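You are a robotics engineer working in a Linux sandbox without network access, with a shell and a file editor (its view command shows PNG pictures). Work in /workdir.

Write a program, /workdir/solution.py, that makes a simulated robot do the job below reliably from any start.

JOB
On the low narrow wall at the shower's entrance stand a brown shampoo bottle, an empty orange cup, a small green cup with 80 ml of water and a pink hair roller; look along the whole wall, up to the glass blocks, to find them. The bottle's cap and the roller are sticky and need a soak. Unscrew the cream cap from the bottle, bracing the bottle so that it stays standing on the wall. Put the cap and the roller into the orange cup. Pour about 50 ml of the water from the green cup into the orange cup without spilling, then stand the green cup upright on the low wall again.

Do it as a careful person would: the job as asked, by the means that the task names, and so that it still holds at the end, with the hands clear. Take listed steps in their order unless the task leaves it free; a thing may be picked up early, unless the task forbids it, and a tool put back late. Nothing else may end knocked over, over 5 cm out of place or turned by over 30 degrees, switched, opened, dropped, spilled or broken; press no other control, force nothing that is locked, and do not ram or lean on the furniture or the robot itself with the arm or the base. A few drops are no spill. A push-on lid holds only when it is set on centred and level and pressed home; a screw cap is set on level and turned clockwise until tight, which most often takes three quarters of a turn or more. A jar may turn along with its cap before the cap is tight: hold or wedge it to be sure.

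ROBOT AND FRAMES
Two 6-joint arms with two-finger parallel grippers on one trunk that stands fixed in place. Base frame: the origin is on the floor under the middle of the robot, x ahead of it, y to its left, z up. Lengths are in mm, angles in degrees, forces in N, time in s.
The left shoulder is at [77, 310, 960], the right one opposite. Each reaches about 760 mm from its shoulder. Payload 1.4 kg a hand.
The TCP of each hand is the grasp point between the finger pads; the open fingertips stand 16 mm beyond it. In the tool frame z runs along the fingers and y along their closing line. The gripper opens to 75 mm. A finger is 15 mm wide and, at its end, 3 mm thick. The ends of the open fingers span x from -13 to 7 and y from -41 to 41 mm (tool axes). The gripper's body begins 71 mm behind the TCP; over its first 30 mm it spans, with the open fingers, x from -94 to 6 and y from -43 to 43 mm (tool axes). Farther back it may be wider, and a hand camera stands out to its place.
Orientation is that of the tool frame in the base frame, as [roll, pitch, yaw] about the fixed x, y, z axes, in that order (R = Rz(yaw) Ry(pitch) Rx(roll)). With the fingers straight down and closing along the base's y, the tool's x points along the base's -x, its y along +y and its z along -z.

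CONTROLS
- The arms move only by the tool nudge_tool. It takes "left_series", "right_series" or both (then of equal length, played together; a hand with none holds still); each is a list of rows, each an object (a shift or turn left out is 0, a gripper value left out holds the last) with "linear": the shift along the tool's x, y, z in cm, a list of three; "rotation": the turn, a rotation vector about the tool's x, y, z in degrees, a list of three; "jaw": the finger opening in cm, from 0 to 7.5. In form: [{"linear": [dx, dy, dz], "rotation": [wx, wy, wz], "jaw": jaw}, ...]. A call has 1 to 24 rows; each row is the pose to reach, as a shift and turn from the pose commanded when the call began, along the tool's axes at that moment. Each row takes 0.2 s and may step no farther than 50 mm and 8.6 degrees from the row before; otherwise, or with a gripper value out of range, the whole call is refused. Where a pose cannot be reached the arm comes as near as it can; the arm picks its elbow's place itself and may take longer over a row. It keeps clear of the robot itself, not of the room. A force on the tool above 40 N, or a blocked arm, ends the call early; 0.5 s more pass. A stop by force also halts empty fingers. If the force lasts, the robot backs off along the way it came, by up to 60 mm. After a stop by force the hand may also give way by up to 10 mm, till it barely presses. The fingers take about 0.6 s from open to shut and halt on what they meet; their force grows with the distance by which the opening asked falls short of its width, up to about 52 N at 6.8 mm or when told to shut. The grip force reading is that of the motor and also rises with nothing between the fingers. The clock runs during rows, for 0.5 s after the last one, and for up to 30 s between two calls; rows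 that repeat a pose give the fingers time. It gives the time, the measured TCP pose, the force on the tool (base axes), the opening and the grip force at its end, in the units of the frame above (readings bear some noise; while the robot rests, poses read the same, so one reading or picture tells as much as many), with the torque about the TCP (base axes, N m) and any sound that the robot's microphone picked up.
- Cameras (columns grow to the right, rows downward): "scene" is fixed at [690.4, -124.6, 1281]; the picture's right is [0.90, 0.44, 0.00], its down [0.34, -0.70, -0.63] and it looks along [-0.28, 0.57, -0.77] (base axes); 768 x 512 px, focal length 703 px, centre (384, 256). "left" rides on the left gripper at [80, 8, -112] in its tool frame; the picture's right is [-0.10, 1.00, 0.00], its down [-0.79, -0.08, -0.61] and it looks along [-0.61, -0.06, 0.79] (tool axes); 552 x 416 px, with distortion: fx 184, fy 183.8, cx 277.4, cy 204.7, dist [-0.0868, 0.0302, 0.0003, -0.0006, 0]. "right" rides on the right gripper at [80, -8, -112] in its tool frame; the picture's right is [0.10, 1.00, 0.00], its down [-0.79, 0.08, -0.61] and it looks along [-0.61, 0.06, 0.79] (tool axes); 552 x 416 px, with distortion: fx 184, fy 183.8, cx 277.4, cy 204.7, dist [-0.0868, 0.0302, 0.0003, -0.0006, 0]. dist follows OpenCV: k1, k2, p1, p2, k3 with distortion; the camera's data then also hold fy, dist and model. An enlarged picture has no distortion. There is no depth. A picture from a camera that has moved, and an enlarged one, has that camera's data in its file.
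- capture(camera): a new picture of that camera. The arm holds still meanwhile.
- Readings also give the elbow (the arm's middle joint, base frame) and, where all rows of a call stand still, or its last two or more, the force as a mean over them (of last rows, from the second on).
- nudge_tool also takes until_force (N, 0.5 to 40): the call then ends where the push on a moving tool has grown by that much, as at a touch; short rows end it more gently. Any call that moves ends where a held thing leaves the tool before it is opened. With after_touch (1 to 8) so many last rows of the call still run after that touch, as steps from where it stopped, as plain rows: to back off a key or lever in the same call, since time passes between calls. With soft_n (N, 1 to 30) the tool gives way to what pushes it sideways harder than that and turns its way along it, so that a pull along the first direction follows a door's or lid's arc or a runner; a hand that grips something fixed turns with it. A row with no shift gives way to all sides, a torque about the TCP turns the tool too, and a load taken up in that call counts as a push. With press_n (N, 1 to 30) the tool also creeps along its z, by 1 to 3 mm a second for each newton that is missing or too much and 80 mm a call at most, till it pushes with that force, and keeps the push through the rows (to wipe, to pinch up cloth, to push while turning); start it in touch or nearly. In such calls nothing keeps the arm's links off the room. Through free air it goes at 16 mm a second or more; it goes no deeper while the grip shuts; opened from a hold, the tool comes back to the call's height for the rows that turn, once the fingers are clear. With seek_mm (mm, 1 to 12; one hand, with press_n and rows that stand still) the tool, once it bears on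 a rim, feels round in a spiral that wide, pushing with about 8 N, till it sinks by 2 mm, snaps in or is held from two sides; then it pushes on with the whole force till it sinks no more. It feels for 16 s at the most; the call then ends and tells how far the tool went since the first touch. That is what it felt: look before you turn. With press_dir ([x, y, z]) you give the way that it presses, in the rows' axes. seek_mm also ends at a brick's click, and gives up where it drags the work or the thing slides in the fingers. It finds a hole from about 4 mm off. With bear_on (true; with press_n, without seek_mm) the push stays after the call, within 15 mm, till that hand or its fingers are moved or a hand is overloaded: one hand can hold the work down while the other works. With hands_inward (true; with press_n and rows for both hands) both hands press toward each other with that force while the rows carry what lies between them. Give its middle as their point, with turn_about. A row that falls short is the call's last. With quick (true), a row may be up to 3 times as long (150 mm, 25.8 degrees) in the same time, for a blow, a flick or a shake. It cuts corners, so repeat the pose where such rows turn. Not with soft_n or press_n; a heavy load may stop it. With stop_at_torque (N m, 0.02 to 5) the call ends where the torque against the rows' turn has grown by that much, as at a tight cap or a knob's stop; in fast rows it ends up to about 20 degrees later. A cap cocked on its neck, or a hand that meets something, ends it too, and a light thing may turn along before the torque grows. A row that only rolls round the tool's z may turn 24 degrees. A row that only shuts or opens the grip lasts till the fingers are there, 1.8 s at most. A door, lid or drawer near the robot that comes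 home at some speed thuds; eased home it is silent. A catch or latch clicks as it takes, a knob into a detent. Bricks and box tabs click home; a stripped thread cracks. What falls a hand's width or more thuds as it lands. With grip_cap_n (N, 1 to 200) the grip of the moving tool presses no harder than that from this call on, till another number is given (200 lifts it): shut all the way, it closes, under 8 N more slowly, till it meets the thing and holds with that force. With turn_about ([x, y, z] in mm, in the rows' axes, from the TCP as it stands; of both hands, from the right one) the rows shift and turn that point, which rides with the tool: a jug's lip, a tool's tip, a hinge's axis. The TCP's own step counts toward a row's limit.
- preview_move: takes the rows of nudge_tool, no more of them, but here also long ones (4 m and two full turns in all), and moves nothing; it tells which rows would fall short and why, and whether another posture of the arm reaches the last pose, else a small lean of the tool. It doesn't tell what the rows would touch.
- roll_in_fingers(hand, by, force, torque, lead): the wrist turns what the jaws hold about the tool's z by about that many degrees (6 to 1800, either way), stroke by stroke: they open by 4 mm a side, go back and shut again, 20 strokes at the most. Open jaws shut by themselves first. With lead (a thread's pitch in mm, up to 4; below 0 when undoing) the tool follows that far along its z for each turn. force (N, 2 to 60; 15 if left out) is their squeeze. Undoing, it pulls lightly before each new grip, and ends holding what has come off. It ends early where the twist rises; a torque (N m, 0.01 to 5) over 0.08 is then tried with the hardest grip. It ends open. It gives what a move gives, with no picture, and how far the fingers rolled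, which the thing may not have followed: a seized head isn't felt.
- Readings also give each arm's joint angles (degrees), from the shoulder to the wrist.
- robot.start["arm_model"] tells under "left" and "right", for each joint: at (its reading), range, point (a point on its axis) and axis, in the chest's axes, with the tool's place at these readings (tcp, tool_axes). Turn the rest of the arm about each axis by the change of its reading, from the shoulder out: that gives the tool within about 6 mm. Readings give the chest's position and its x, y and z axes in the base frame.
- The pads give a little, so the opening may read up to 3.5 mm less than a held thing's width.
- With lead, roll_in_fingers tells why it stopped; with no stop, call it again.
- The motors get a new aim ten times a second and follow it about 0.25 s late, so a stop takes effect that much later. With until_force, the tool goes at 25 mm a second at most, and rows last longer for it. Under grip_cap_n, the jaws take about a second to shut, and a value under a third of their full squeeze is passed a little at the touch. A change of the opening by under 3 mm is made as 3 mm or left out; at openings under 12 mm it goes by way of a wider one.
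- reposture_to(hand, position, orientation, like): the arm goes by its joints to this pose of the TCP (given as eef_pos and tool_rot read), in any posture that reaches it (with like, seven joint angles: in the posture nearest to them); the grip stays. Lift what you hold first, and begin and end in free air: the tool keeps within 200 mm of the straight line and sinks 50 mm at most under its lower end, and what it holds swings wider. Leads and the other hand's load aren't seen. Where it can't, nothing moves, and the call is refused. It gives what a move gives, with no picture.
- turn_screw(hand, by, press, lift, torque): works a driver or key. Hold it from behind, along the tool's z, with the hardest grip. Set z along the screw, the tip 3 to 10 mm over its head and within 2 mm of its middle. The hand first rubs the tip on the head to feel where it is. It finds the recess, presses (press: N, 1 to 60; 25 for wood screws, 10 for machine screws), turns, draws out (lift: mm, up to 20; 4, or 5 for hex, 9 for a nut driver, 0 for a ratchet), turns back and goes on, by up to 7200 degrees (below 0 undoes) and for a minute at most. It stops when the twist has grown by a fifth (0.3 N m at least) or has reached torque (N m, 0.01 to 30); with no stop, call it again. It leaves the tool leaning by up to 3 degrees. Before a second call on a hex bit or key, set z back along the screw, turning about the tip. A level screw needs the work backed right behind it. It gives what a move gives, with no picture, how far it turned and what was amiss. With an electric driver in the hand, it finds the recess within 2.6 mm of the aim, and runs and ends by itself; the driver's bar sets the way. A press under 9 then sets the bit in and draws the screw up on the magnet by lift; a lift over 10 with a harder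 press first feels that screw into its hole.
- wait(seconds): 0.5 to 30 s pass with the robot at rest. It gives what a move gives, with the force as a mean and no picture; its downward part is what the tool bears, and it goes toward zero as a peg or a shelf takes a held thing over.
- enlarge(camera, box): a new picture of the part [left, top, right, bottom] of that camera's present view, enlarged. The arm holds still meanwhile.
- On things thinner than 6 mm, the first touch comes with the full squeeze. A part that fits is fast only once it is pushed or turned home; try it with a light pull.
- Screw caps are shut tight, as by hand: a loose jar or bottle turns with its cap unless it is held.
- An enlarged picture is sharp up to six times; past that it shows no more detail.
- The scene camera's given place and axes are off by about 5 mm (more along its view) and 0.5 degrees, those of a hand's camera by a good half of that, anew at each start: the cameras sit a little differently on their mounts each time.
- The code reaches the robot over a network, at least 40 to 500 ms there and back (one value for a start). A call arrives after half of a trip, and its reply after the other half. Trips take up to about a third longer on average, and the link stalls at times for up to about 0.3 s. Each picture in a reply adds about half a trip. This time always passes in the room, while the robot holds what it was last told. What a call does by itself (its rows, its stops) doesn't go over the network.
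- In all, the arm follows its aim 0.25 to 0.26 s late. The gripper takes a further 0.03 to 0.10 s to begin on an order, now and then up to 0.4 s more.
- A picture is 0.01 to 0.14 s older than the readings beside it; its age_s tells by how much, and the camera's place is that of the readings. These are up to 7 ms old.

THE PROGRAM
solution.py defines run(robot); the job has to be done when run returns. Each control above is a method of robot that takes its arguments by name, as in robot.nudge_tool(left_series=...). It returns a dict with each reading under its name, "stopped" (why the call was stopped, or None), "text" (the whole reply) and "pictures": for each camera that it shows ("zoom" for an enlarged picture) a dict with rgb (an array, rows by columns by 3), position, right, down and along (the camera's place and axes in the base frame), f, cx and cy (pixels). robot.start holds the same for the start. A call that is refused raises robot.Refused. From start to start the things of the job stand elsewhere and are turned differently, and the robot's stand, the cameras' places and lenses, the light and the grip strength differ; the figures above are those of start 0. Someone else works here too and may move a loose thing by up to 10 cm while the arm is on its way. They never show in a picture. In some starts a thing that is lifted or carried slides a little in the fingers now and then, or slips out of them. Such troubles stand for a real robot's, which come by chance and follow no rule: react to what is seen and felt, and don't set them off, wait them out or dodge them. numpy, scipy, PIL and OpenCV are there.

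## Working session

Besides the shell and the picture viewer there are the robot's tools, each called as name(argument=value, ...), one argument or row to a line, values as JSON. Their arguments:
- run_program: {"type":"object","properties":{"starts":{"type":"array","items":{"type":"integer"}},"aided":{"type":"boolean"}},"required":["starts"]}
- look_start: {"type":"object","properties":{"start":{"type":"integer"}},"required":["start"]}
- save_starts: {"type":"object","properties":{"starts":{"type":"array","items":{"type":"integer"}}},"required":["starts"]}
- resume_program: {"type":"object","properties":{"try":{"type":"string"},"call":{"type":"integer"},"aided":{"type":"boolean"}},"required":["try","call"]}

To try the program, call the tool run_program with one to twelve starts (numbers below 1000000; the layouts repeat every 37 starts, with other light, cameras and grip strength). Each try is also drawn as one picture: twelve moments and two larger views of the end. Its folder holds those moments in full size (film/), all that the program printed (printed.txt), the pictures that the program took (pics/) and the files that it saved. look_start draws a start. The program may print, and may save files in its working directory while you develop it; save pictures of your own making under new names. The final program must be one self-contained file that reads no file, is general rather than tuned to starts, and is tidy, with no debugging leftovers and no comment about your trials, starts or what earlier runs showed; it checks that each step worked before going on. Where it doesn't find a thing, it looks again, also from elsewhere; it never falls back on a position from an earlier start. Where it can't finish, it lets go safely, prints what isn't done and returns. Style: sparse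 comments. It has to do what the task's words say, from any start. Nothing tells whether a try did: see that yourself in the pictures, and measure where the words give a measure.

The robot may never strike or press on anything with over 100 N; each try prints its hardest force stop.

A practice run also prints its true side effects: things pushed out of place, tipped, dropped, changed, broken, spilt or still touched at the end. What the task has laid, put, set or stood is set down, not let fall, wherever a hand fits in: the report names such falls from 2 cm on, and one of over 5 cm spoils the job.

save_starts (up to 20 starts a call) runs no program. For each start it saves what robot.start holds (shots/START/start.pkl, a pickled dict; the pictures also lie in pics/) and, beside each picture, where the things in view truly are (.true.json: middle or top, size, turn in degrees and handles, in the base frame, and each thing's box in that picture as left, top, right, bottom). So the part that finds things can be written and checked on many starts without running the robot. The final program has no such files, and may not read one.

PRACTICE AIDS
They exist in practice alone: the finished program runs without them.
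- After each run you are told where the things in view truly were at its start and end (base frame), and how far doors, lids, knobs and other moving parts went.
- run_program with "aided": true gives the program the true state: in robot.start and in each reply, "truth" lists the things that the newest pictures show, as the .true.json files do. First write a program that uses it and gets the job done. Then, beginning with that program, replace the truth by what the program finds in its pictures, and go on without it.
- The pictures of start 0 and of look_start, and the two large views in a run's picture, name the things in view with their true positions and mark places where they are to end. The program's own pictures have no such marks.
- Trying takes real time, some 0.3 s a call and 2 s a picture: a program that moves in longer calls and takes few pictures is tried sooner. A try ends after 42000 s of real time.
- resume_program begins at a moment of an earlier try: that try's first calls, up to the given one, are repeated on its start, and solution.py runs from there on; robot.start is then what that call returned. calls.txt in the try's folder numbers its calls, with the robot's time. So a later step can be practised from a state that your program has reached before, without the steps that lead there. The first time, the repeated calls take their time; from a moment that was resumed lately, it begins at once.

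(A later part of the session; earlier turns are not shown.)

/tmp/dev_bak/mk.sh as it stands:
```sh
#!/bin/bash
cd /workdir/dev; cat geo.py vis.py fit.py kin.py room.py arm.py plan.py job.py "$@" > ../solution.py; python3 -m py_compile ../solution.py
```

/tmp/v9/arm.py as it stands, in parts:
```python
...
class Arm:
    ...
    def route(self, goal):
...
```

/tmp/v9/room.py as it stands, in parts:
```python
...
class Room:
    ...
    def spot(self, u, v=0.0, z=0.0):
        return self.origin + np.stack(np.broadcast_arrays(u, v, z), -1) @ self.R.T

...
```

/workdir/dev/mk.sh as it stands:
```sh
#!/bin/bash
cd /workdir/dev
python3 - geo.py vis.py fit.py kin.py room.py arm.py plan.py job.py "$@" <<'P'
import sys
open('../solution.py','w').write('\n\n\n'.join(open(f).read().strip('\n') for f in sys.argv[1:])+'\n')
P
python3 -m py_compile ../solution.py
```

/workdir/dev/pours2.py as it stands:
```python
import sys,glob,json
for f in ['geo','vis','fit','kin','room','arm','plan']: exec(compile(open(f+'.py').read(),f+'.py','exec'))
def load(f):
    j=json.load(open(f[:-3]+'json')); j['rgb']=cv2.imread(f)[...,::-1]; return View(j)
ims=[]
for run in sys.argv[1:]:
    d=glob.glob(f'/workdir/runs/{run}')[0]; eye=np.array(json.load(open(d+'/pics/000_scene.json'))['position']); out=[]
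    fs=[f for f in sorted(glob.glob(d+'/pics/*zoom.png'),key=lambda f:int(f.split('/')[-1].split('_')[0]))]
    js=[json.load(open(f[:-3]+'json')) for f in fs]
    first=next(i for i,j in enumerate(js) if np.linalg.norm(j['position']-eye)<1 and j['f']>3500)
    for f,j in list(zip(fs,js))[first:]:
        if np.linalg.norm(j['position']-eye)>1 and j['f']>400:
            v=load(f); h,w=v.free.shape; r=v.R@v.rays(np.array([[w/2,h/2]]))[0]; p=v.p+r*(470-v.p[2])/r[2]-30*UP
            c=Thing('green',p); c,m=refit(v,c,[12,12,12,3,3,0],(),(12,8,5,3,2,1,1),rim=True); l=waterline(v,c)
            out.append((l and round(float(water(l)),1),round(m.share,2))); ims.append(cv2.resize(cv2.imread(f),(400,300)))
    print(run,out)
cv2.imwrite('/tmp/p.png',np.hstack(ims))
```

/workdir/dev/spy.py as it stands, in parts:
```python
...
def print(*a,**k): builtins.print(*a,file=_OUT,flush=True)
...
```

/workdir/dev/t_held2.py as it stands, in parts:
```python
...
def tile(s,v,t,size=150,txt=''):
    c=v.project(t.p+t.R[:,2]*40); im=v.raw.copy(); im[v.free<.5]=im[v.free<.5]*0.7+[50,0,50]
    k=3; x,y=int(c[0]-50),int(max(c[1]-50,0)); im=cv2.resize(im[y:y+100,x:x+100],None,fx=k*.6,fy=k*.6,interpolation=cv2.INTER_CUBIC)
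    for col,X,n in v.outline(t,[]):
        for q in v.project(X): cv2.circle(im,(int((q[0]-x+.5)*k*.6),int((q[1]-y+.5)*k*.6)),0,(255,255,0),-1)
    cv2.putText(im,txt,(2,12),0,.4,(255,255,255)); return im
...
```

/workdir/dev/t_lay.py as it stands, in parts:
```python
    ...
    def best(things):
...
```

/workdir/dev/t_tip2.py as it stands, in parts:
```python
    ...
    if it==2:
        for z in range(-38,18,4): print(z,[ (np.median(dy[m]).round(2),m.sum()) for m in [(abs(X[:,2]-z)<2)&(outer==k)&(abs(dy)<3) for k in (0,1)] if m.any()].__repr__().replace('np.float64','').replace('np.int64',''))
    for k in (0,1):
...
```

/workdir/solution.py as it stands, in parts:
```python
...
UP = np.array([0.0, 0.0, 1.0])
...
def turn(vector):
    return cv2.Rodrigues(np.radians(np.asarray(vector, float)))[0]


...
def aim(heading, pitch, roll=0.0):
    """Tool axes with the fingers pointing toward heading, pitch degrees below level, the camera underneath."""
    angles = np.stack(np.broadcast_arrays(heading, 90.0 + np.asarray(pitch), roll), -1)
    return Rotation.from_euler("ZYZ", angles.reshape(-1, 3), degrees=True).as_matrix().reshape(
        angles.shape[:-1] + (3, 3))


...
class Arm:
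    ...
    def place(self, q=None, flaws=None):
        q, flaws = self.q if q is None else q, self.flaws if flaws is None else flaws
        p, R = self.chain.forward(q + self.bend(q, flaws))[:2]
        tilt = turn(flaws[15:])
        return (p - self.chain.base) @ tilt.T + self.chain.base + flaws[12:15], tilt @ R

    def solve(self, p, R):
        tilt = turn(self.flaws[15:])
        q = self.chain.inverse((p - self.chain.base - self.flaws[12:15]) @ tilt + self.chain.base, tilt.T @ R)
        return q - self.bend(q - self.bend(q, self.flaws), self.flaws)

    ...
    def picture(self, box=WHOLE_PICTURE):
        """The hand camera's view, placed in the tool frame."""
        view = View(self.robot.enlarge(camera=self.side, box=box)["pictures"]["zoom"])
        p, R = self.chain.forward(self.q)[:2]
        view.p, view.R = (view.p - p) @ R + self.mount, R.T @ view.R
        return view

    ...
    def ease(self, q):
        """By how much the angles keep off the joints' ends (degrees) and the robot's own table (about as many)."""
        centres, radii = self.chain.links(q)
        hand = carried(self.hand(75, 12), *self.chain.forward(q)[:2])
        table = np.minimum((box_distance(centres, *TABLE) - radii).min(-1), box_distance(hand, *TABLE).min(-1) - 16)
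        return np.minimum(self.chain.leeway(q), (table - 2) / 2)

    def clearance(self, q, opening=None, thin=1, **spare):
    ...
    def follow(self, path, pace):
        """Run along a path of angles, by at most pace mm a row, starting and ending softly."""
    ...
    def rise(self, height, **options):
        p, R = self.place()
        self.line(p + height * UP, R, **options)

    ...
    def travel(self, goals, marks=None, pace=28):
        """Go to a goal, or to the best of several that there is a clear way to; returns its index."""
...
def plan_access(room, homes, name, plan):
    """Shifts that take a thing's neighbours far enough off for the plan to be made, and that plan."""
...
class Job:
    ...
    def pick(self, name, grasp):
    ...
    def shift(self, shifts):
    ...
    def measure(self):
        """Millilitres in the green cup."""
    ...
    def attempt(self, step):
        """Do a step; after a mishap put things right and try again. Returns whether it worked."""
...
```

```bash
cd /workdir/dev; for f in e1[0-9].py e2[0-2].py; do echo "== $f"; head -c 700 $f; echo; done | cut -c1-200 | head -190
```

```text
== e10.py
@spied
def run(robot):
    job=restore('015_start16',335); arm=job.right; room=job.room; cup=room.things['orange']
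    flow=33; place=arm.held.out_of(*arm.place()).p; place[2]=440; R0=arm.place()[1]
    exec(open('/workdir/dev/exp.txt').read(),P:={})
    heading,way,inset,shift=P['heading'],P['way'],P['inset'],np.array(P.get('shift',[0,0,0]))
    def poses(tilts):
        R = arm.upright_at(place, aim(heading, 90))[1]; held=arm.held; toward=aim(heading + way, 0)[:, 2]; tilts=np.array(tilts,float)
        lip = held.p + 60 * held.R[:, 2] + 29.9 * toward @ R
        ins = np.interp(tilts, (0, flow - 6,45,70), (-8, *inset))
        slope = np.radians(tilts + 5)
        rise = np.maximum((ins * 
== e11.py
@spied
def run(robot):
    job=restore('015_start16',335); arm=job.right; room=job.room; cup=room.things['orange']
    C=[]; tilts=np.linspace(0,102,22)
    for h,way,p in itertools.product(HEADINGS,range(0,360,30),([480,-330,640],[420,-330,720],[520,-250,720],[560,-330,800],[400,-400,620])):
        R=Rotation.from_rotvec(tilts[:, None] * np.cross(UP, aim(h+way,0)[:,2]), degrees=True).as_matrix()@aim(h,90); p=np.tile(p,(22,1))
        q=arm.solve(p,R)
        if np.abs(np.diff(q,axis=0)).max()<25: C.append((arm.ease(q).min(),h,way,p[0],0,p,R))
    C.sort(key=lambda c:-c[0])
    for c in C:
        if arm.clearance(arm.solve(*c[-2:])).min()>15 and arm.route(arm.solve(*c[-2:])[0]) is not None
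== e12.py
@spied
def run(robot):
    job=Job(robot); job.start(); room=job.room
    builtins.print('full',job.measure())
    g=room.things['green']; grip=GRIPS['green']; tilts=np.linspace(0,92,20); C=[]
    for arm,pitch in itertools.product(job.arms,(90,70,110,50,130)):
        m=rate_grasps(g,arm,grip,HEADINGS,pitch)
        if m.max()<4: continue
        for h,way,u,v,z in itertools.product(HEADINGS[::2],(0,180),(-200,-100),(-120,120),(150,250)):
            R=Rotation.from_rotvec(tilts[:, None] * np.cross(UP, aim(h+way,0)[:,2]), degrees=True).as_matrix()@aim(h,pitch); p=np.tile(room.spot(u,v,z),(20,1))
            q=arm.solve(p,R)
            if np.abs(np.diff(q,axis=0)).max()<15 and arm.chain.lee
== e13.py
@spied
def run(robot):
    job=restore('015_start16',335); arm=job.right; room=job.room
    home=np.array([470,-300,680.]); C=[]; tilts=np.linspace(0,88,20)
    for h,way,p in itertools.product(HEADINGS,(0,180),([480,-330,640],[450,-200,640],[500,-200,600],[520,-250,720],[400,-400,620],[400,-300,560])):
        R=Rotation.from_rotvec(tilts[:, None] * np.cross(UP, aim(h+way,0)[:,2]), degrees=True).as_matrix()@aim(h,90); p=np.tile(p,(20,1))
        q=arm.solve(p,R)
        if np.abs(np.diff(q,axis=0)).max()<25 and arm.clearance(q[::4]).min()>15: C.append((arm.ease(q).min(),h,way,p[0],0,p,R))
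    C.sort(key=lambda c:-c[0]); c=C[0]; print(c[:5]); p,R=c[-2:]; Q=arm.solve(p,R)
    W=np.array([470,
== e14.py
@spied
def run(robot):
    job=restore('031_start29',30); a=job.left; r=job.right; room=job.room
    job.park(a)
    h,p=grid(np.arange(50,100,10),(30,38,46)).T
    G=r.solve(np.tile([300,-60,1010.],(len(h),1)),aim(h,p)); r.travel(G,r.ease(G)-np.abs(h-85)/3); r.look()
    out=[]
    for q in ([-30,60,150,10,-30,0],[-30,50,115,15,-30,-50],[-30,12,100,60,-30,0],[-30,35,75,60,-30,0],[-30,30,125,25,-45,0],[-30,60,70,40,-45,0]):
        q=np.array(q,float); q[0]=-22
        try: a.travel(q)
        except Trouble as e: builtins.print('no',q,e); continue
        hit=False
        for k in range(10):
            goals=np.tile(q,(8,1)); goals[:,0]=q[0]+np.arange(1,9)*0.3; q=goals[-1]
            try
== e15.py
@spied
def run(robot):
    job=restore('031_start3',59); arm=job.left; room=job.room
    p,R=arm.place()
    arm.line(p+[0,0,150],R)
    best=None
    for hd,yaw,dx in itertools.product(range(0,360,30),range(-120,121,30),(110,160)):
        tilts=np.linspace(0,95,20); RR=Rotation.from_rotvec(tilts[:, None] * np.cross(UP, aim(hd,0)[:,2]), degrees=True).as_matrix()@turn(yaw*UP)@R
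        Q=arm.solve(np.tile(p+[dx,-40,150],(20,1)),RR); m=min(arm.ease(Q).min(),arm.clearance(Q,thin=4).min())
        if best is None or m>best[0]: best=m,Q
    Q=best[1]; builtins.print(best[0])
    arm.travel(Q[0],pace=12); arm.follow(Q,20); robot.wait(seconds=6)

== e16.py
import pickle,re
_s=Arm.send
def send(a,goals):
    print('send',a.side,a.q,a.chain.inverse(*a.order)-a.q,goals[0],goals[-1]); _s(a,goals)
Arm.send=send
@spied
def run(robot):
    room=Room(robot); A=[Arm(robot,room,s) for s in('left','right')]; D=[]
    for a in A: a.flaws=a.flaws*0
    rng=np.random.default_rng(1)
    rpy=lambda R:Rotation.from_matrix(R).as_euler('xyz',degrees=True).tolist()
    def rep(a,q):
        p,R=a.chain.forward(np.array(q,float))[:2]
        path=chained([a.q,np.array(q,float)]); a.follow(path,30); print(a.side,a.q,a.chain.inverse(*a.order)-a.q)
    def gap(a,q,b):
        X,r=a.cloud(q,thin=3); Y,s=b.cloud(b.q,thin=3); return (np.linalg.norm(X[:,None]-Y,axis=-1)-
== e17.py

@spied
def run(robot):
    job = Job(robot); arm = job.left; P = builtins.print
    P('crook', arm.chain.crook, arm.chain.low, arm.chain.high)
    arm.rise(80)
    A = arm.q.copy(); B = A + [-25, 10, -25, 10, 10, 30]
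    def there_and_back(tag):
        for goal in B, A:
            arm.droop = np.zeros(6); arm.follow(chained([arm.q, goal]), 28); P(tag, np.round(arm.q - goal, 2).tolist(), np.round(arm.chain.inverse(*arm.order) - arm.q, 2).tolist())
    there_and_back('good')
    arm.order = arm.order[0] + [3, 2, -4], turn([2, 2, 1]) @ arm.order[1]
    there_and_back('bad')
    p, R = arm.chain.forward(arm.q)[:2]
    r0 = robot.wait(seconds=0.5)
    r = robot.reposture_to(hand='left', positi
== e18.py


def body(robot):
    job=restore('041_start14',343); room=job.room; arm=job.left
    g=arm.held.out_of(*arm.place()); place=np.r_[g.p[:2],440]
    first,last=tilt_to_keep(job.full)-11,tilt_to_keep(job.full-PORTION)
    with among(room,Thing('green',place)), supposing(arm,held=None):
        grasp,heading,way=plan_pour(room,last,3.5)
    fake=room.things['orange'].moved(room.things['orange'].p+np.array([-75,20,30]))
    def poses(tilts):
        R = arm.upright_at(place, aim(heading, grasp.pitch))[1]
        return pour_poses(arm.held, fake, R, aim(heading + way, 0)[:, 2], np.array(tilts))
    builtins.print(arm.ease(arm.solve(*poses(np.linspace(0,last+6,7)))), arm.clearance(arm.solve(*pose
== e19.py


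def body(robot):
    job=restore('044_start52',428); room=job.room; arm=job.left
    log=pickle.load(open('/workdir/runs/044_start52/log.pkl','rb'))[1]
    arm.jaw(0,40); builtins.print(arm.opening, robot.log[-1][2]['left_grasp_force'])
    o=robot.nudge_tool(**log[429][1]); builtins.print(o['stopped'],o['left_opening'],o['left_eef_pos'],robot.T('green'))
    o=robot.wait(seconds=2); builtins.print(o['stopped'],o['left_opening'],robot.T('green'))
run=spied(body)

== e20.py
def body(robot):
    job=restore('050_start52',441); job.room.wall_score=5; job.missed=set()
    for a in job.arms: a.read(robot.start); a.trail=a.q[None]; a.empty_droop=np.zeros(6)
    arm=job.left; room=job.room
    real=room.things['orange']
    # a wrong belief on purpose, to see the arm back off from what it meets
    room.things['orange']=real.moved(room.spot(200,0))
    p,R=arm.place()
    arm.line(p+[30,-30,110],R)
    try:
        arm.line(np.r_[real.p[:2]+[28,28],p[2]+110],R)
        arm.line(np.r_[real.p[:2]+[28,28],p[2]+50],R)
    except Trouble as t: print('T',t)
    print('after',arm.place()[0],arm.droop,SPY.T('orange'),SPY.T('green'))
    job.upset=True
    print(job.attempt(j
== e21.py
def body(robot):
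    global BASE
    job=restore('053_start70',236); arm=job.right; BASE=239
    _,log=pickle.load(open('/workdir/runs/053_start70/log.pkl','rb'))
    for n,kw,o in log[236:239]:
        r=kw['right_series'][-1]; P,R=arm.order; arm.order=P+R@np.array(r['linear'])*10,R@turn(r['rotation'])
    for a in job.arms: a.read(robot.start)
    print('pressing',arm.pressing(),SPY.T('bottle'))
    p,R=arm.place(); foot=np.r_[arm.held.out_of(p,R).p[:2],440]
    job.set_down(arm,foot,R)
    print(job.attempt(job.soak_cap))
run=spied(body)

== e22.py
def body(robot):
    job=restore('055_start88',331); arm=job.left; self=job
    for a in job.arms: a.read(robot.start)
    first, last = tilt_to_keep(62.1) - 11, tilt_to_keep(12.1)
    heading,way,place=40,180,np.array([350,195,440.])
    toward=aim(heading + way, 0)[:, 2]; side=np.cross(UP,toward)
    def poses(tilts):
        R = arm.upright_at(place, aim(heading, 90))[1]
        p,R=pour_poses(arm.held, self.room.things["orange"], R, toward, np.array(tilts))
        return p+ramp(np.array(tilts),0,20)[:,None]*(SIDE*side+HIGH*UP),R
    arm.travel(arm.solve(*poses([0]))[0], pace=12)
    self.look_at(arm, "orange")
    arm.sweep(*poses(np.linspace(0, first, 12)), pace=10)
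    for _ in range(
```

```bash
cd /workdir/dev; cat > e23.py <<'EOF'
def run(robot):
    job = Job(robot); job.attempt(job.start); room = job.room
    print("measured", job.measure())
    shifts, (grasp, heading, way) = plan_access(room, job.homes, "green", functools.partial(plan_pour, room, 69))
    job.shift(shifts); job.pick("green", grasp); arm = grasp.arm
    p, R = arm.place(); arm.rise(130); best = None
    for hd, yaw, v in itertools.product(range(0, 360, 30), range(-90, 91, 30), (-130, 130)):
        tilts = np.linspace(0, 100, 21)
        RR = Rotation.from_rotvec(tilts[:, None] * np.cross(UP, aim(hd, 0)[:, 2]), degrees=True).as_matrix() @ turn(yaw * UP) @ R
        Q = arm.solve(np.tile(p + v * room.R[:, 1] + 130 * UP, (21, 1)), RR); m = arm.ease(Q).min()
        if m > 0 and np.abs(np.diff(Q, axis=0)).max() < 15:
            m = min(m, arm.clearance(Q, thin=4).min())
            if best is None or m > best[0]: best = m, Q
    Q = best[1]; print(best[0])
    arm.travel(Q[0], pace=12); arm.follow(Q, 20); robot.wait(seconds=6); arm.picture()
EOF
./mk.sh e23.py; tail -5 ../solution.py
```

```text
        if m > 0 and np.abs(np.diff(Q, axis=0)).max() < 15:
            m = min(m, arm.clearance(Q, thin=4).min())
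            if best is None or m > best[0]: best = m, Q
    Q = best[1]; print(best[0])
    arm.travel(Q[0], pace=12); arm.follow(Q, 20); robot.wait(seconds=6); arm.picture()
```

run_program(
  starts=[319,315],
  aided=true,
)

```text
start 319: the program crashed; ended at 106 s after 67 calls; force stops 0; side effects: dosing cup is still touched; picture: runs/069_start319/film.png
truly, at the start (base frame, mm): shampoo bottle middle [330.0, 256.0, 521.0], turned 86.0 degrees; shampoo bottle cap middle [330.0, 256.0, 615.0], turned 86.0 degrees; rinsing cup middle [345.0, 49.0, 488.0], turned -46.0 degrees; heated roller middle [324.0, -42.0, 470.0], turned -93.0 degrees; dosing cup middle [341.0, 151.0, 470.0], turned -108.0 degrees; shower ledge top [350.0, 180.0, 440.0], turned 0.0 degrees
truly, at the end (base frame, mm): shampoo bottle middle [330.0, 256.0, 521.0], turned 86.0 degrees; shampoo bottle cap middle [330.0, 256.0, 615.0], turned 86.0 degrees; rinsing cup middle [345.0, 49.0, 488.0], turned -46.0 degrees; heated roller middle [324.0, -42.0, 470.0], turned -93.0 degrees; dosing cup middle [341.0, 153.0, 607.0], turned -108.0 degrees; shower ledge top [350.0, 180.0, 440.0], turned 0.0 degrees; washing machine program dial middle [675.0, -475.0, 776.0], turned to -0.0 degrees (shut 0.0, open 315.0)
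truly, parts that move: washing machine soap drawer slides from 0 (shut) to 200 (open) mm: 0 at the start, 0 to 0 on the way, 0 at the end; washing machine program dial turns from 0 (shut) to 315 (open) degrees: -0 at the start, -0 to -0 on the way, -0 at the end
measured 62.59437976404301
Traceback (most recent call last):
  File "solution.py", line 2143, in run
    Q = best[1]; print(best[0])
        ~~~~^^^
TypeError: 'NoneType' object is not subscriptable

start 315: the program crashed; ended at 111 s after 63 calls; force stops 0; side effects: dosing cup is still touched; picture: runs/069_start315/film.png
truly, at the start (base frame, mm): shampoo bottle middle [339.0, 346.0, 521.0], turned -169.0 degrees; shampoo bottle cap middle [339.0, 346.0, 615.0], turned -169.0 degrees; rinsing cup middle [343.0, 92.0, 488.0], turned 93.0 degrees; heated roller middle [364.0, -37.0, 470.0], turned -161.0 degrees; dosing cup middle [339.0, 221.0, 470.0], turned -124.0 degrees; shower ledge top [350.0, 180.0, 440.0], turned 0.0 degrees
truly, at the end (base frame, mm): shampoo bottle middle [339.0, 346.0, 521.0], turned -169.0 degrees; shampoo bottle cap middle [339.0, 346.0, 615.0], turned -169.0 degrees; rinsing cup middle [343.0, 92.0, 488.0], turned 93.0 degrees; heated roller middle [364.0, -37.0, 470.0], turned -161.0 degrees; dosing cup middle [338.0, 221.0, 605.0], turned -124.0 degrees; shower ledge top [350.0, 180.0, 440.0], turned 0.0 degrees; washing machine program dial middle [675.0, -475.0, 776.0], turned to -0.0 degrees (shut 0.0, open 315.0)
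truly, parts that move: washing machine soap drawer slides from 0 (shut) to 200 (open) mm: 0 at the start, 0 to 0 on the way, 0 at the end; washing machine program dial turns from 0 (shut) to 315 (open) degrees: -0 at the start, -0 to -0 on the way, -0 at the end
measured 62.10517346439139
Traceback (most recent call last):
  File "solution.py", line 2143, in run
    Q = best[1]; print(best[0])
        ~~~~^^^
TypeError: 'NoneType' object is not subscriptable
```

```bash
cd /workdir/dev; ./mk.sh; cmp ../solution.py old/v11/solution.py && echo restored
```

```text
restored
```

```bash
cd /workdir/dev; cat > e23.py <<'EOF'
def run(robot):
    job = Job(robot); job.attempt(job.start); room = job.room
    print("measured", job.measure())
    shifts, (grasp, heading, way) = plan_access(room, job.homes, "green", functools.partial(plan_pour, room, 69))
    job.shift(shifts); job.pick("green", grasp); arm = grasp.arm
    p, R = arm.place(); arm.rise(130); C = []; tilts = np.linspace(0, 94, 20)
    for hd, yaw, u, v, z in itertools.product(range(0, 360, 20), range(-120, 121, 30), (-150, -50, 50), (-200, -120, 110), (100, 200)):
        RR = Rotation.from_rotvec(tilts[:, None] * np.cross(UP, aim(hd, 0)[:, 2]), degrees=True).as_matrix() @ turn(yaw * UP) @ R
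        Q = arm.solve(np.tile(room.spot(u, v, z), (20, 1)), RR); m = arm.ease(Q).min()
        if m > 1 and np.abs(np.diff(Q, axis=0)).max() < 15: C.append((m, Q))
    C.sort(key=lambda c: -c[0]); print(len(C))
    for m, Q in C:
        if arm.clearance(Q, thin=4).min() > 15 and arm.route(Q[0]) is not None:
            arm.travel(Q[0], pace=12); arm.follow(Q, 20); robot.wait(seconds=6); arm.picture(); return
EOF
./mk.sh e23.py
```

```text
(no output)
```

run_program(
  starts=[319,316],
  aided=true,
)

```text
start 319: the program ran to its end; ended at 108 s after 74 calls; force stops 0; side effects: dosing cup is still touched; picture: runs/070_start319/film.png
truly, at the start (base frame, mm): shampoo bottle middle [330.0, 256.0, 521.0], turned 86.0 degrees; shampoo bottle cap middle [330.0, 256.0, 615.0], turned 86.0 degrees; rinsing cup middle [345.0, 49.0, 488.0], turned -46.0 degrees; heated roller middle [324.0, -42.0, 470.0], turned -93.0 degrees; dosing cup middle [341.0, 151.0, 470.0], turned -108.0 degrees; shower ledge top [350.0, 180.0, 440.0], turned 0.0 degrees
truly, at the end (base frame, mm): shampoo bottle middle [330.0, 256.0, 521.0], turned 86.0 degrees; shampoo bottle cap middle [330.0, 256.0, 615.0], turned 86.0 degrees; rinsing cup middle [345.0, 49.0, 488.0], turned -46.0 degrees; heated roller middle [324.0, -42.0, 470.0], turned -93.0 degrees; dosing cup middle [342.0, 149.0, 605.0], turned -108.0 degrees; shower ledge top [350.0, 180.0, 440.0], turned 0.0 degrees; washing machine program dial middle [675.0, -475.0, 776.0], turned to -0.0 degrees (shut 0.0, open 315.0)
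truly, parts that move: washing machine soap drawer slides from 0 (shut) to 200 (open) mm: 0 at the start, 0 to 0 on the way, 0 at the end; washing machine program dial turns from 0 (shut) to 315 (open) degrees: -0 at the start, -0 to -0 on the way, -0 at the end
measured 62.59437976404301
0

start 316: the program ran to its end; ended at 155 s after 70 calls; force stops 0; side effects: dosing cup tipped; spilled 62 ml or g; dosing cup is still touched; something was spilt; picture: runs/070_start316/film.png
truly, at the start (base frame, mm): shampoo bottle middle [535.0, 9.0, 521.0], turned 53.0 degrees; shampoo bottle cap middle [535.0, 9.0, 615.0], turned 52.0 degrees; rinsing cup middle [351.0, -140.0, 488.0], turned 130.0 degrees; heated roller middle [243.0, -235.0, 470.0], turned -151.0 degrees; dosing cup middle [448.0, -59.0, 470.0], turned -173.0 degrees; shower ledge top [374.0, -120.0, 440.0], turned -45.0 degrees
truly, at the end (base frame, mm): shampoo bottle middle [535.0, 9.0, 521.0], turned 53.0 degrees; shampoo bottle cap middle [535.0, 9.0, 615.0], turned 52.0 degrees; rinsing cup middle [351.0, -140.0, 488.0], turned 130.0 degrees; heated roller middle [243.0, -235.0, 470.0], turned -151.0 degrees; dosing cup middle [357.0, -312.0, 640.0], turned 175.0 degrees; shower ledge top [374.0, -120.0, 440.0], turned -45.0 degrees
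measured 62.59437976404301
55
```

```bash
cd /workdir/dev; ./mk.sh; cmp ../solution.py old/v11/solution.py && echo restored
```

```text
restored
```

run_program(
  starts=[321,322,323,324,325,326,327,328,329,330,331,332],
)

```text
start 321: the program ran to its end; ended at 817 s after 481 calls; force stops 0; side effects: none; picture: runs/071_start321/film.png
truly, at the start (base frame, mm): shampoo bottle middle [343.0, 395.0, 521.0], turned 92.0 degrees; shampoo bottle cap middle [343.0, 395.0, 615.0], turned 92.0 degrees; rinsing cup middle [349.0, 139.0, 488.0], turned 78.0 degrees; heated roller middle [329.0, 49.0, 470.0], turned 21.0 degrees; dosing cup middle [364.0, 253.0, 470.0], turned -96.0 degrees; shower ledge top [350.0, 230.0, 440.0], turned 0.0 degrees
truly, at the end (base frame, mm): shampoo bottle middle [350.0, 394.0, 521.0], turned 93.0 degrees; shampoo bottle cap middle [364.0, 113.0, 458.0], turned -31.0 degrees; rinsing cup middle [358.0, 107.0, 488.0], turned 76.0 degrees; heated roller middle [354.0, 101.0, 497.0], turned 28.0 degrees; dosing cup middle [360.0, 186.0, 470.0], turned -57.0 degrees; shower ledge top [350.0, 230.0, 440.0], turned 0.0 degrees
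truly, parts that move: washing machine soap drawer slides from 0 (shut) to 200 (open) mm: 0 at the start, 0 to 0 on the way, 0 at the end; washing machine program dial turns from 0 (shut) to 315 (open) degrees: -0 at the start, -0 to -0 on the way, -0 at the end; washing machine power button slides from 0 (shut) to 2 (open) mm: -0 at the start, -0 to -0 on the way, -0 at the end
Done.

start 322: the program ran to its end; ended at 817 s after 551 calls; force stops 0; side effects: none; picture: runs/071_start322/film.png
truly, at the start (base frame, mm): shampoo bottle middle [475.0, -8.0, 521.0], turned 27.0 degrees; shampoo bottle cap middle [475.0, -8.0, 615.0], turned 27.0 degrees; rinsing cup middle [347.0, -136.0, 488.0], turned 57.0 degrees; heated roller middle [292.0, -224.0, 470.0], turned -67.0 degrees; dosing cup middle [424.0, -71.0, 470.0], turned -45.0 degrees; shower ledge top [374.0, -120.0, 440.0], turned -45.0 degrees
truly, at the end (base frame, mm): shampoo bottle middle [464.0, -20.0, 521.0], turned 28.0 degrees; shampoo bottle cap middle [331.0, -168.0, 458.0], turned 47.0 degrees; rinsing cup middle [339.0, -172.0, 488.0], turned 56.0 degrees; heated roller middle [342.0, -178.0, 497.0], turned -49.0 degrees; dosing cup middle [401.0, -100.0, 470.0], turned 19.0 degrees; shower ledge top [374.0, -120.0, 440.0], turned -45.0 degrees
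truly, parts that move: washing machine soap drawer slides from 0 (shut) to 200 (open) mm: 0 at the start, 0 to 0 on the way, 0 at the end
Trouble: the green does not show where it was
Done.

start 323: the program ran to its end; ended at 799 s after 490 calls; force stops 0; side effects: none; picture: runs/071_start323/film.png
truly, at the start (base frame, mm): shampoo bottle middle [339.0, 311.0, 521.0], turned 141.0 degrees; shampoo bottle cap middle [339.0, 311.0, 615.0], turned 141.0 degrees; rinsing cup middle [346.0, 101.0, 488.0], turned 155.0 degrees; heated roller middle [368.0, -43.0, 470.0], turned 47.0 degrees; dosing cup middle [343.0, 195.0, 470.0], turned -100.0 degrees; shower ledge top [350.0, 180.0, 440.0], turned 0.0 degrees
truly, at the end (base frame, mm): shampoo bottle middle [349.0, 313.0, 521.0], turned 138.0 degrees; shampoo bottle cap middle [365.0, 85.0, 456.0], turned -45.0 degrees; rinsing cup middle [363.0, 82.0, 488.0], turned 155.0 degrees; heated roller middle [367.0, 85.0, 497.0], turned 58.0 degrees; dosing cup middle [358.0, 160.0, 470.0], turned -60.0 degrees; shower ledge top [350.0, 180.0, 440.0], turned 0.0 degrees; washing machine program dial middle [675.0, -475.0, 776.0], turned to -0.0 degrees (shut 0.0, open 315.0)
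truly, parts that move: washing machine program dial turns from 0 (shut) to 315 (open) degrees: -0 at the start, -0 to -0 on the way, -0 at the end; washing machine soap drawer slides from 0 (shut) to 200 (open) mm: 0 at the start, 0 to 0 on the way, 0 at the end
Trouble: moved: roller
Done.

start 324: the program ran to its end; ended at 785 s after 510 calls; force stops 0; side effects: none; picture: runs/071_start324/film.png
truly, at the start (base frame, mm): shampoo bottle middle [334.0, 326.0, 521.0], turned -81.0 degrees; shampoo bottle cap middle [334.0, 326.0, 615.0], turned -81.0 degrees; rinsing cup middle [345.0, 21.0, 488.0], turned -19.0 degrees; heated roller middle [350.0, -56.0, 470.0], turned 0.0 degrees; dosing cup middle [359.0, 163.0, 470.0], turned 53.0 degrees; shower ledge top [350.0, 180.0, 440.0], turned 0.0 degrees
truly, at the end (base frame, mm): shampoo bottle middle [348.0, 321.0, 521.0], turned -80.0 degrees; shampoo bottle cap middle [348.0, 26.0, 456.0], turned -108.0 degrees; rinsing cup middle [345.0, 21.0, 488.0], turned -19.0 degrees; heated roller middle [345.0, 24.0, 497.0], turned 0.0 degrees; dosing cup middle [359.0, 130.0, 470.0], turned 53.0 degrees; shower ledge top [350.0, 180.0, 440.0], turned 0.0 degrees
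truly, parts that move: washing machine program dial turns from 0 (shut) to 315 (open) degrees: -0 at the start, -0 to -0 on the way, -0 at the end; washing machine soap drawer slides from 0 (shut) to 200 (open) mm: 0 at the start, 0 to 0 on the way, 0 at the end
Trouble: the bottle does not show where it was
Done.

start 325: the program ran to its end; ended at 676 s after 383 calls; force stops 0; side effects: none; picture: runs/071_start325/film.png
truly, at the start (base frame, mm): shampoo bottle middle [363.0, 206.0, 521.0], turned -105.0 degrees; shampoo bottle cap middle [363.0, 206.0, 615.0], turned -105.0 degrees; rinsing cup middle [346.0, -34.0, 488.0], turned 70.0 degrees; heated roller middle [360.0, -114.0, 470.0], turned -21.0 degrees; dosing cup middle [333.0, 63.0, 470.0], turned 92.0 degrees; shower ledge top [350.0, 80.0, 440.0], turned 0.0 degrees
truly, at the end (base frame, mm): shampoo bottle middle [358.0, 204.0, 521.0], turned -106.0 degrees; shampoo bottle cap middle [337.0, -35.0, 458.0], turned 160.0 degrees; rinsing cup middle [345.0, -32.0, 488.0], turned 69.0 degrees; heated roller middle [350.0, -29.0, 497.0], turned -11.0 degrees; dosing cup middle [356.0, 54.0, 470.0], turned 93.0 degrees; shower ledge top [350.0, 80.0, 440.0], turned 0.0 degrees
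truly, parts that move: washing machine soap drawer slides from 0 (shut) to 200 (open) mm: 0 at the start, 0 to 0 on the way, 0 at the end; washing machine program dial turns from 0 (shut) to 315 (open) degrees: -0 at the start, -0 to -0 on the way, -0 at the end
Done.

start 326: the program ran to its end; ended at 984 s after 508 calls; force stops 0; side effects: none; picture: runs/071_start326/film.png
truly, at the start (base frame, mm): shampoo bottle middle [352.0, 382.0, 521.0], turned 28.0 degrees; shampoo bottle cap middle [352.0, 382.0, 615.0], turned 28.0 degrees; rinsing cup middle [350.0, 139.0, 488.0], turned -46.0 degrees; heated roller middle [330.0, 44.0, 470.0], turned -47.0 degrees; dosing cup middle [353.0, 281.0, 470.0], turned 130.0 degrees; shower ledge top [350.0, 230.0, 440.0], turned 0.0 degrees
truly, at the end (base frame, mm): shampoo bottle middle [356.0, 380.0, 521.0], turned 29.0 degrees; shampoo bottle cap middle [367.0, 120.0, 462.0], turned -28.0 degrees; rinsing cup middle [361.0, 110.0, 488.0], turned -45.0 degrees; heated roller middle [358.0, 106.0, 505.0], turned -40.0 degrees; dosing cup middle [358.0, 186.0, 470.0], turned -170.0 degrees; shower ledge top [350.0, 230.0, 440.0], turned 0.0 degrees; washing machine program dial middle [675.0, -425.0, 776.0], turned to -0.0 degrees (shut 0.0, open 315.0); washing machine power button middle [683.0, -580.0, 760.0], slid to -0.0 (shut 0.0, open 2.0)
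truly, parts that move: washing machine soap drawer slides from 0 (shut) to 200 (open) mm: 0 at the start, 0 to 0 on the way, 0 at the end; washing machine program dial turns from 0 (shut) to 315 (open) degrees: -0 at the start, -0 to -0 on the way, -0 at the end; washing machine power button slides from 0 (shut) to 2 (open) mm: -0 at the start, -0 to -0 on the way, -0 at the end
NoWay: there is no clear way for the left arm
Done.

start 327: the program ran to its end; ended at 769 s after 534 calls; force stops 0; side effects: none; picture: runs/071_start327/film.png
truly, at the start (base frame, mm): shampoo bottle middle [366.0, 356.0, 521.0], turned 82.0 degrees; shampoo bottle cap middle [366.0, 356.0, 615.0], turned 82.0 degrees; rinsing cup middle [355.0, 142.0, 488.0], turned -120.0 degrees; heated roller middle [368.0, -31.0, 470.0], turned 161.0 degrees; dosing cup middle [335.0, 246.0, 470.0], turned 169.0 degrees; shower ledge top [350.0, 180.0, 440.0], turned 0.0 degrees
truly, at the end (base frame, mm): shampoo bottle middle [361.0, 357.0, 521.0], turned 83.0 degrees; shampoo bottle cap middle [350.0, 147.0, 458.0], turned -108.0 degrees; rinsing cup middle [358.0, 144.0, 488.0], turned -125.0 degrees; heated roller middle [365.0, 146.0, 497.0], turned -179.0 degrees; dosing cup middle [363.0, 217.0, 470.0], turned -149.0 degrees; shower ledge top [350.0, 180.0, 440.0], turned 0.0 degrees
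truly, parts that move: washing machine soap drawer slides from 0 (shut) to 200 (open) mm: 0 at the start, 0 to 0 on the way, 0 at the end; washing machine program dial turns from 0 (shut) to 315 (open) degrees: -0 at the start, -0 to -0 on the way, -0 at the end
Done.

start 328: the program ran to its end; ended at 619 s after 405 calls; force stops 0; side effects: none; picture: runs/071_start328/film.png
truly, at the start (base frame, mm): shampoo bottle middle [338.0, 296.0, 521.0], turned 11.0 degrees; shampoo bottle cap middle [338.0, 296.0, 615.0], turned 11.0 degrees; rinsing cup middle [350.0, 71.0, 488.0], turned 0.0 degrees; heated roller middle [355.0, -20.0, 470.0], turned 80.0 degrees; dosing cup middle [348.0, 159.0, 470.0], turned 135.0 degrees; shower ledge top [350.0, 180.0, 440.0], turned 0.0 degrees
truly, at the end (base frame, mm): shampoo bottle middle [346.0, 295.0, 521.0], turned 12.0 degrees; shampoo bottle cap middle [342.0, 69.0, 458.0], turned -31.0 degrees; rinsing cup middle [350.0, 74.0, 488.0], turned 1.0 degrees; heated roller middle [352.0, 81.0, 497.0], turned 73.0 degrees; dosing cup middle [355.0, 148.0, 470.0], turned 135.0 degrees; shower ledge top [350.0, 180.0, 440.0], turned 0.0 degrees; washing machine program dial middle [675.0, -475.0, 776.0], turned to -0.0 degrees (shut 0.0, open 315.0)
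truly, parts that move: washing machine program dial turns from 0 (shut) to 315 (open) degrees: -0 at the start, -0 to -0 on the way, -0 at the end; washing machine soap drawer slides from 0 (shut) to 200 (open) mm: 0 at the start, 0 to 0 on the way, 0 at the end
Done.

start 329: the program ran to its end; ended at 866 s after 473 calls; force stops 0; side effects: none; picture: runs/071_start329/film.png
truly, at the start (base frame, mm): shampoo bottle middle [546.0, 77.0, 521.0], turned -134.0 degrees; shampoo bottle cap middle [546.0, 77.0, 615.0], turned -134.0 degrees; rinsing cup middle [406.0, -75.0, 488.0], turned 126.0 degrees; heated roller middle [342.0, -173.0, 470.0], turned 93.0 degrees; dosing cup middle [502.0, -14.0, 470.0], turned -130.0 degrees; shower ledge top [410.0, -84.0, 440.0], turned -45.0 degrees
truly, at the end (base frame, mm): shampoo bottle middle [537.0, 45.0, 521.0], turned -136.0 degrees; shampoo bottle cap middle [405.0, -102.0, 457.0], turned 92.0 degrees; rinsing cup middle [401.0, -110.0, 488.0], turned 127.0 degrees; heated roller middle [399.0, -118.0, 497.0], turned 81.0 degrees; dosing cup middle [451.0, -51.0, 470.0], turned 150.0 degrees; shower ledge top [410.0, -84.0, 440.0], turned -45.0 degrees
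truly, parts that move: washing machine soap drawer slides from 0 (shut) to 200 (open) mm: 0 at the start, 0 to 0 on the way, 0 at the end
Done.

start 330: the program ran to its end; ended at 809 s after 473 calls; force stops 0; side effects: none; picture: runs/071_start330/film.png
truly, at the start (base frame, mm): shampoo bottle middle [359.0, 289.0, 521.0], turned 21.0 degrees; shampoo bottle cap middle [359.0, 289.0, 615.0], turned 20.0 degrees; rinsing cup middle [359.0, -3.0, 488.0], turned -177.0 degrees; heated roller middle [355.0, -76.0, 470.0], turned 42.0 degrees; dosing cup middle [339.0, 106.0, 470.0], turned -172.0 degrees; shower ledge top [350.0, 80.0, 440.0], turned 0.0 degrees
truly, at the end (base frame, mm): shampoo bottle middle [356.0, 254.0, 521.0], turned 9.0 degrees; shampoo bottle cap middle [352.0, -8.0, 458.0], turned -39.0 degrees; rinsing cup middle [359.0, -3.0, 488.0], turned -177.0 degrees; heated roller middle [365.0, 1.0, 497.0], turned 53.0 degrees; dosing cup middle [354.0, 68.0, 470.0], turned -135.0 degrees; shower ledge top [350.0, 80.0, 440.0], turned 0.0 degrees
truly, parts that move: washing machine soap drawer slides from 0 (shut) to 200 (open) mm: 0 at the start, 0 to 0 on the way, 0 at the end; washing machine program dial turns from 0 (shut) to 315 (open) degrees: -0 at the start, -0 to -0 on the way, -0 at the end
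Done.

start 331: the program ran to its end; ended at 892 s after 520 calls; force stops 0; side effects: none; picture: runs/071_start331/film.png
truly, at the start (base frame, mm): shampoo bottle middle [358.0, 269.0, 521.0], turned 168.0 degrees; shampoo bottle cap middle [358.0, 269.0, 615.0], turned 168.0 degrees; rinsing cup middle [340.0, 35.0, 488.0], turned 98.0 degrees; heated roller middle [329.0, -113.0, 470.0], turned -80.0 degrees; dosing cup middle [357.0, 160.0, 470.0], turned -130.0 degrees; shower ledge top [350.0, 80.0, 440.0], turned 0.0 degrees
truly, at the end (base frame, mm): shampoo bottle middle [362.0, 266.0, 521.0], turned 166.0 degrees; shampoo bottle cap middle [362.0, 14.0, 458.0], turned -180.0 degrees; rinsing cup middle [359.0, 22.0, 488.0], turned 99.0 degrees; heated roller middle [360.0, 29.0, 497.0], turned -76.0 degrees; dosing cup middle [355.0, 98.0, 470.0], turned -50.0 degrees; shower ledge top [350.0, 80.0, 440.0], turned 0.0 degrees
truly, parts that move: washing machine soap drawer slides from 0 (shut) to 200 (open) mm: 0 at the start, 0 to 0 on the way, 0 at the end; washing machine program dial turns from 0 (shut) to 315 (open) degrees: -0 at the start, -0 to -0 on the way, -0 at the end
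Trouble: moved: roller
Done.

start 332: the program ran to its end; ended at 1056 s after 602 calls; force stops 0; side effects: none; picture: runs/071_start332/film.png
truly, at the start (base frame, mm): shampoo bottle middle [341.0, 411.0, 521.0], turned -137.0 degrees; shampoo bottle cap middle [341.0, 411.0, 615.0], turned -137.0 degrees; rinsing cup middle [347.0, 192.0, 488.0], turned -87.0 degrees; heated roller middle [356.0, 122.0, 470.0], turned 9.0 degrees; dosing cup middle [342.0, 328.0, 470.0], turned -94.0 degrees; shower ledge top [350.0, 230.0, 440.0], turned 0.0 degrees
truly, at the end (base frame, mm): shampoo bottle middle [350.0, 409.0, 521.0], turned -136.0 degrees; shampoo bottle cap middle [348.0, 199.0, 458.0], turned 159.0 degrees; rinsing cup middle [352.0, 192.0, 488.0], turned -85.0 degrees; heated roller middle [355.0, 185.0, 497.0], turned 18.0 degrees; dosing cup middle [366.0, 266.0, 470.0], turned -14.0 degrees; shower ledge top [350.0, 230.0, 440.0], turned 0.0 degrees; washing machine program dial middle [675.0, -425.0, 776.0], turned to -0.0 degrees (shut 0.0, open 315.0)
truly, parts that move: washing machine soap drawer slides from 0 (shut) to 200 (open) mm: 0 at the start, 0 to 0 on the way, 0 at the end; washing machine program dial turns from 0 (shut) to 315 (open) degrees: -0 at the start, -0 to -0 on the way, -0 at the end; washing machine power button slides from 0 (shut) to 2 (open) mm: -0 at the start, -0 to -0 on the way, -0 at the end
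Done.
```

```bash
cd /workdir/dev; cmp ../solution.py old/v11/solution.py && echo "solution = v11"; cmp ../solution.py ../runs/071_start332/solution.py && echo "same as last batch"; python3 pours.py 071 | sed 's/np.float64//g'
```

```text
solution = v11
same as last batch
071_start321 [(61.6), (10.0)] 51.6
071_start322 [(60.6), (60.6), (8.1)] 52.5
071_start323 [(61.6), (11.6)] 50.0
071_start324 [(62.6), None] None
071_start325 [(61.1), (9.6)] 51.5
071_start326 [(63.1), (63.1), (11.6)] 51.5
071_start327 [(63.1), None] None
071_start328 [(63.1), (16.0)] 47.1
071_start329 [(60.2), (7.7)] 52.5
071_start330 [(60.2), (9.6)] 50.6
071_start331 [(62.1), (12.0)] 50.1
071_start332 [(62.1), (13.2)] 48.9
```

View /tmp/q.png

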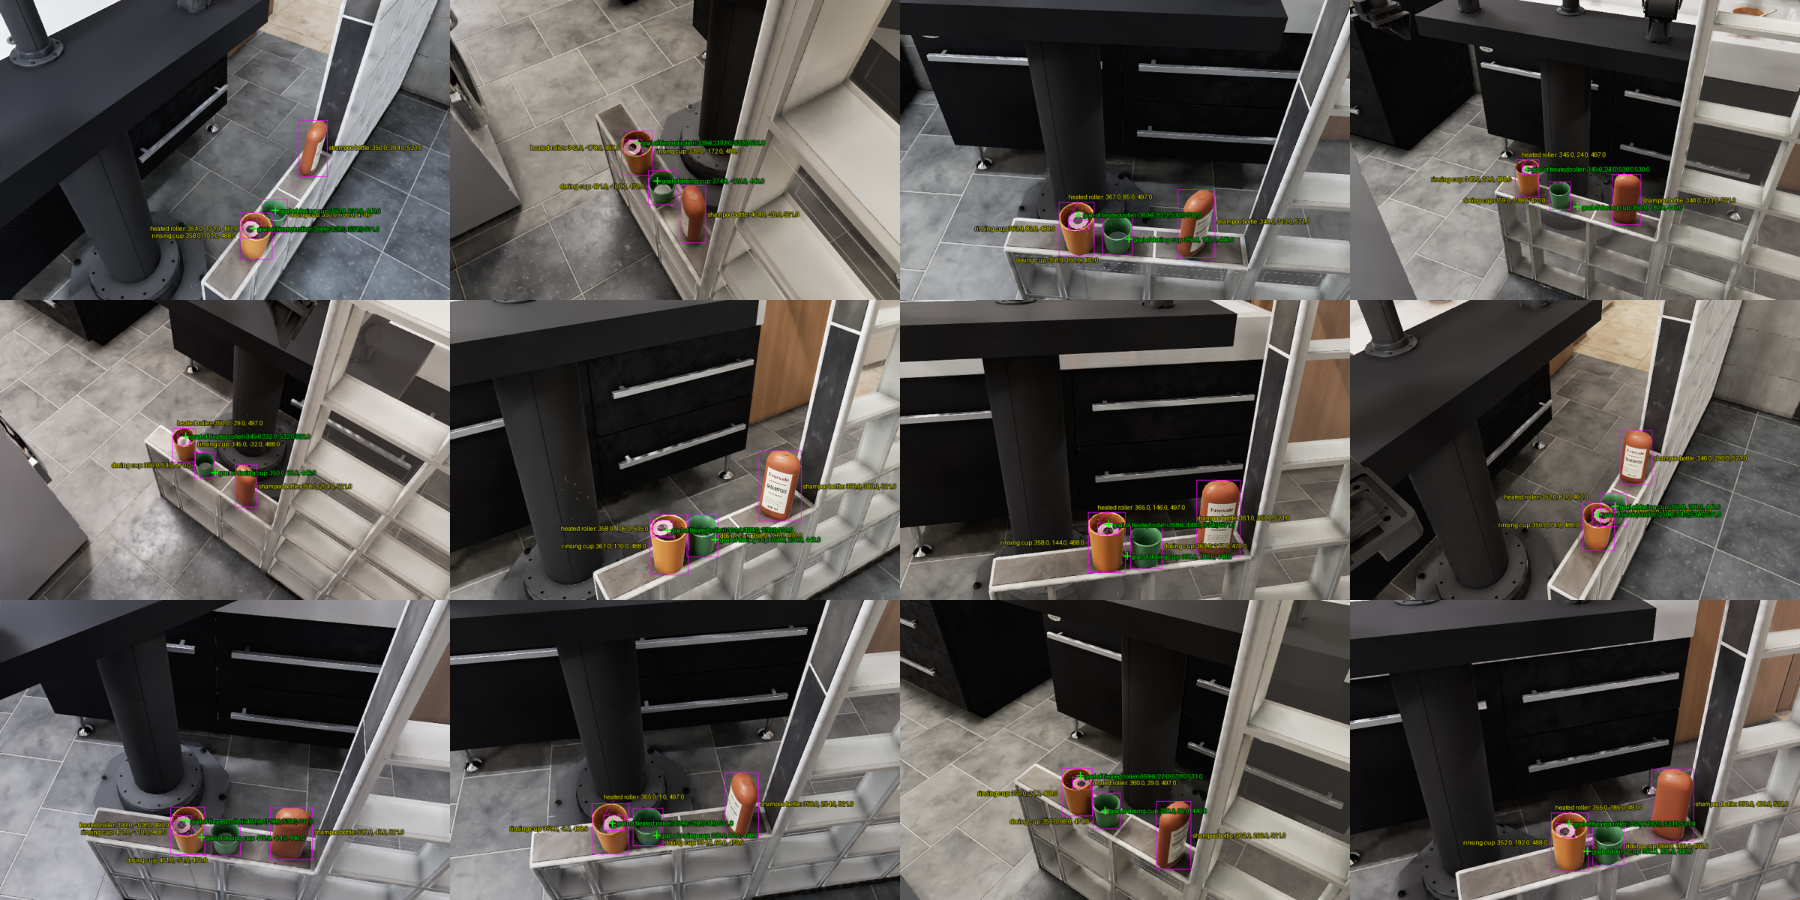

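View /tmp/p.png

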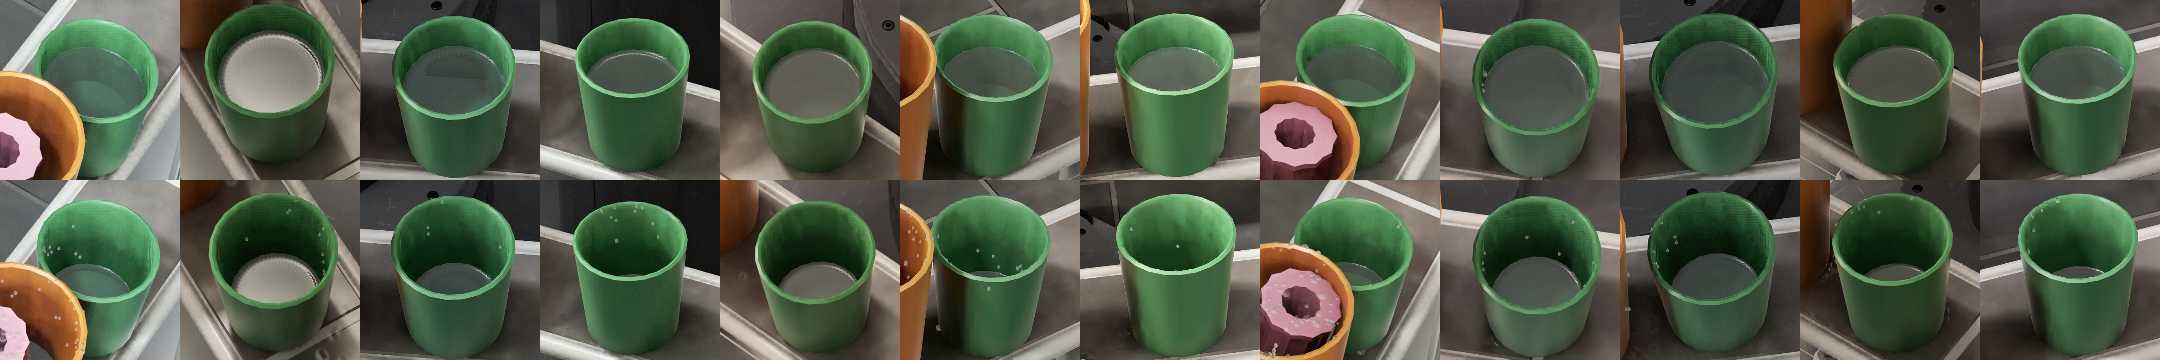

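```bash
cd /workdir/dev; python3 pours2.py 071_start324 071_start327; cd ..; python3 - <<'EOF'
import cv2
im=cv2.imread('runs/071_start326/film.png')[600:]
cv2.imwrite('/tmp/a.png',cv2.resize(im,None,fx=1.5,fy=1.5,interpolation=cv2.INTER_CUBIC))
EOF
echo "--- long lines:"; awk 'length>120' solution.py; echo "--- file access / debug:"; grep -n -i -E "open\(|pickle|imwrite|truth|debug|trial|/workdir|/tmp" solution.py; echo "--- prints:"; grep -n "print(" solution.py; echo "--- comments:"; grep -n "^\s*#" solution.py; python3 -m py_compile solution.py && echo compiles
```

```text
071_start324 [(12.4, 0.76)]
071_start327 [(13.2, 0.69)]
--- long lines:
--- file access / debug:
--- prints:
2105:                print(f"{type(trouble).__name__}: {trouble}")
2127:    print("Not done: " + "; ".join(undone) if undone else "Done.")
--- comments:
103:# Colour, narrowest and widest radius, height.
107:# Hue, hue tolerance, saturation ramp, and a channel mix that drops at the outline.
246:            # From close above, the foot of the bottle's cap is lost in shade, but the rim of its top is plain.
648:# Boxes in the wall's frame: x along it toward the glass blocks, z up from its top.
757:# What sets an arm off its readings: joint offsets, sag per N m, the shoulder's shift and its tilt.
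1204:# Least marks to ask of a plan, and what settling for them counts in shifts.
1207:# Ways to hold the bottle, the firmest first: pitch, height, and how far the grasp point stays short of its axis.
1211:# Height of the grasp point, open and shut width of the fingers, their force, the mass, and the pitches that suit.
compiles
```

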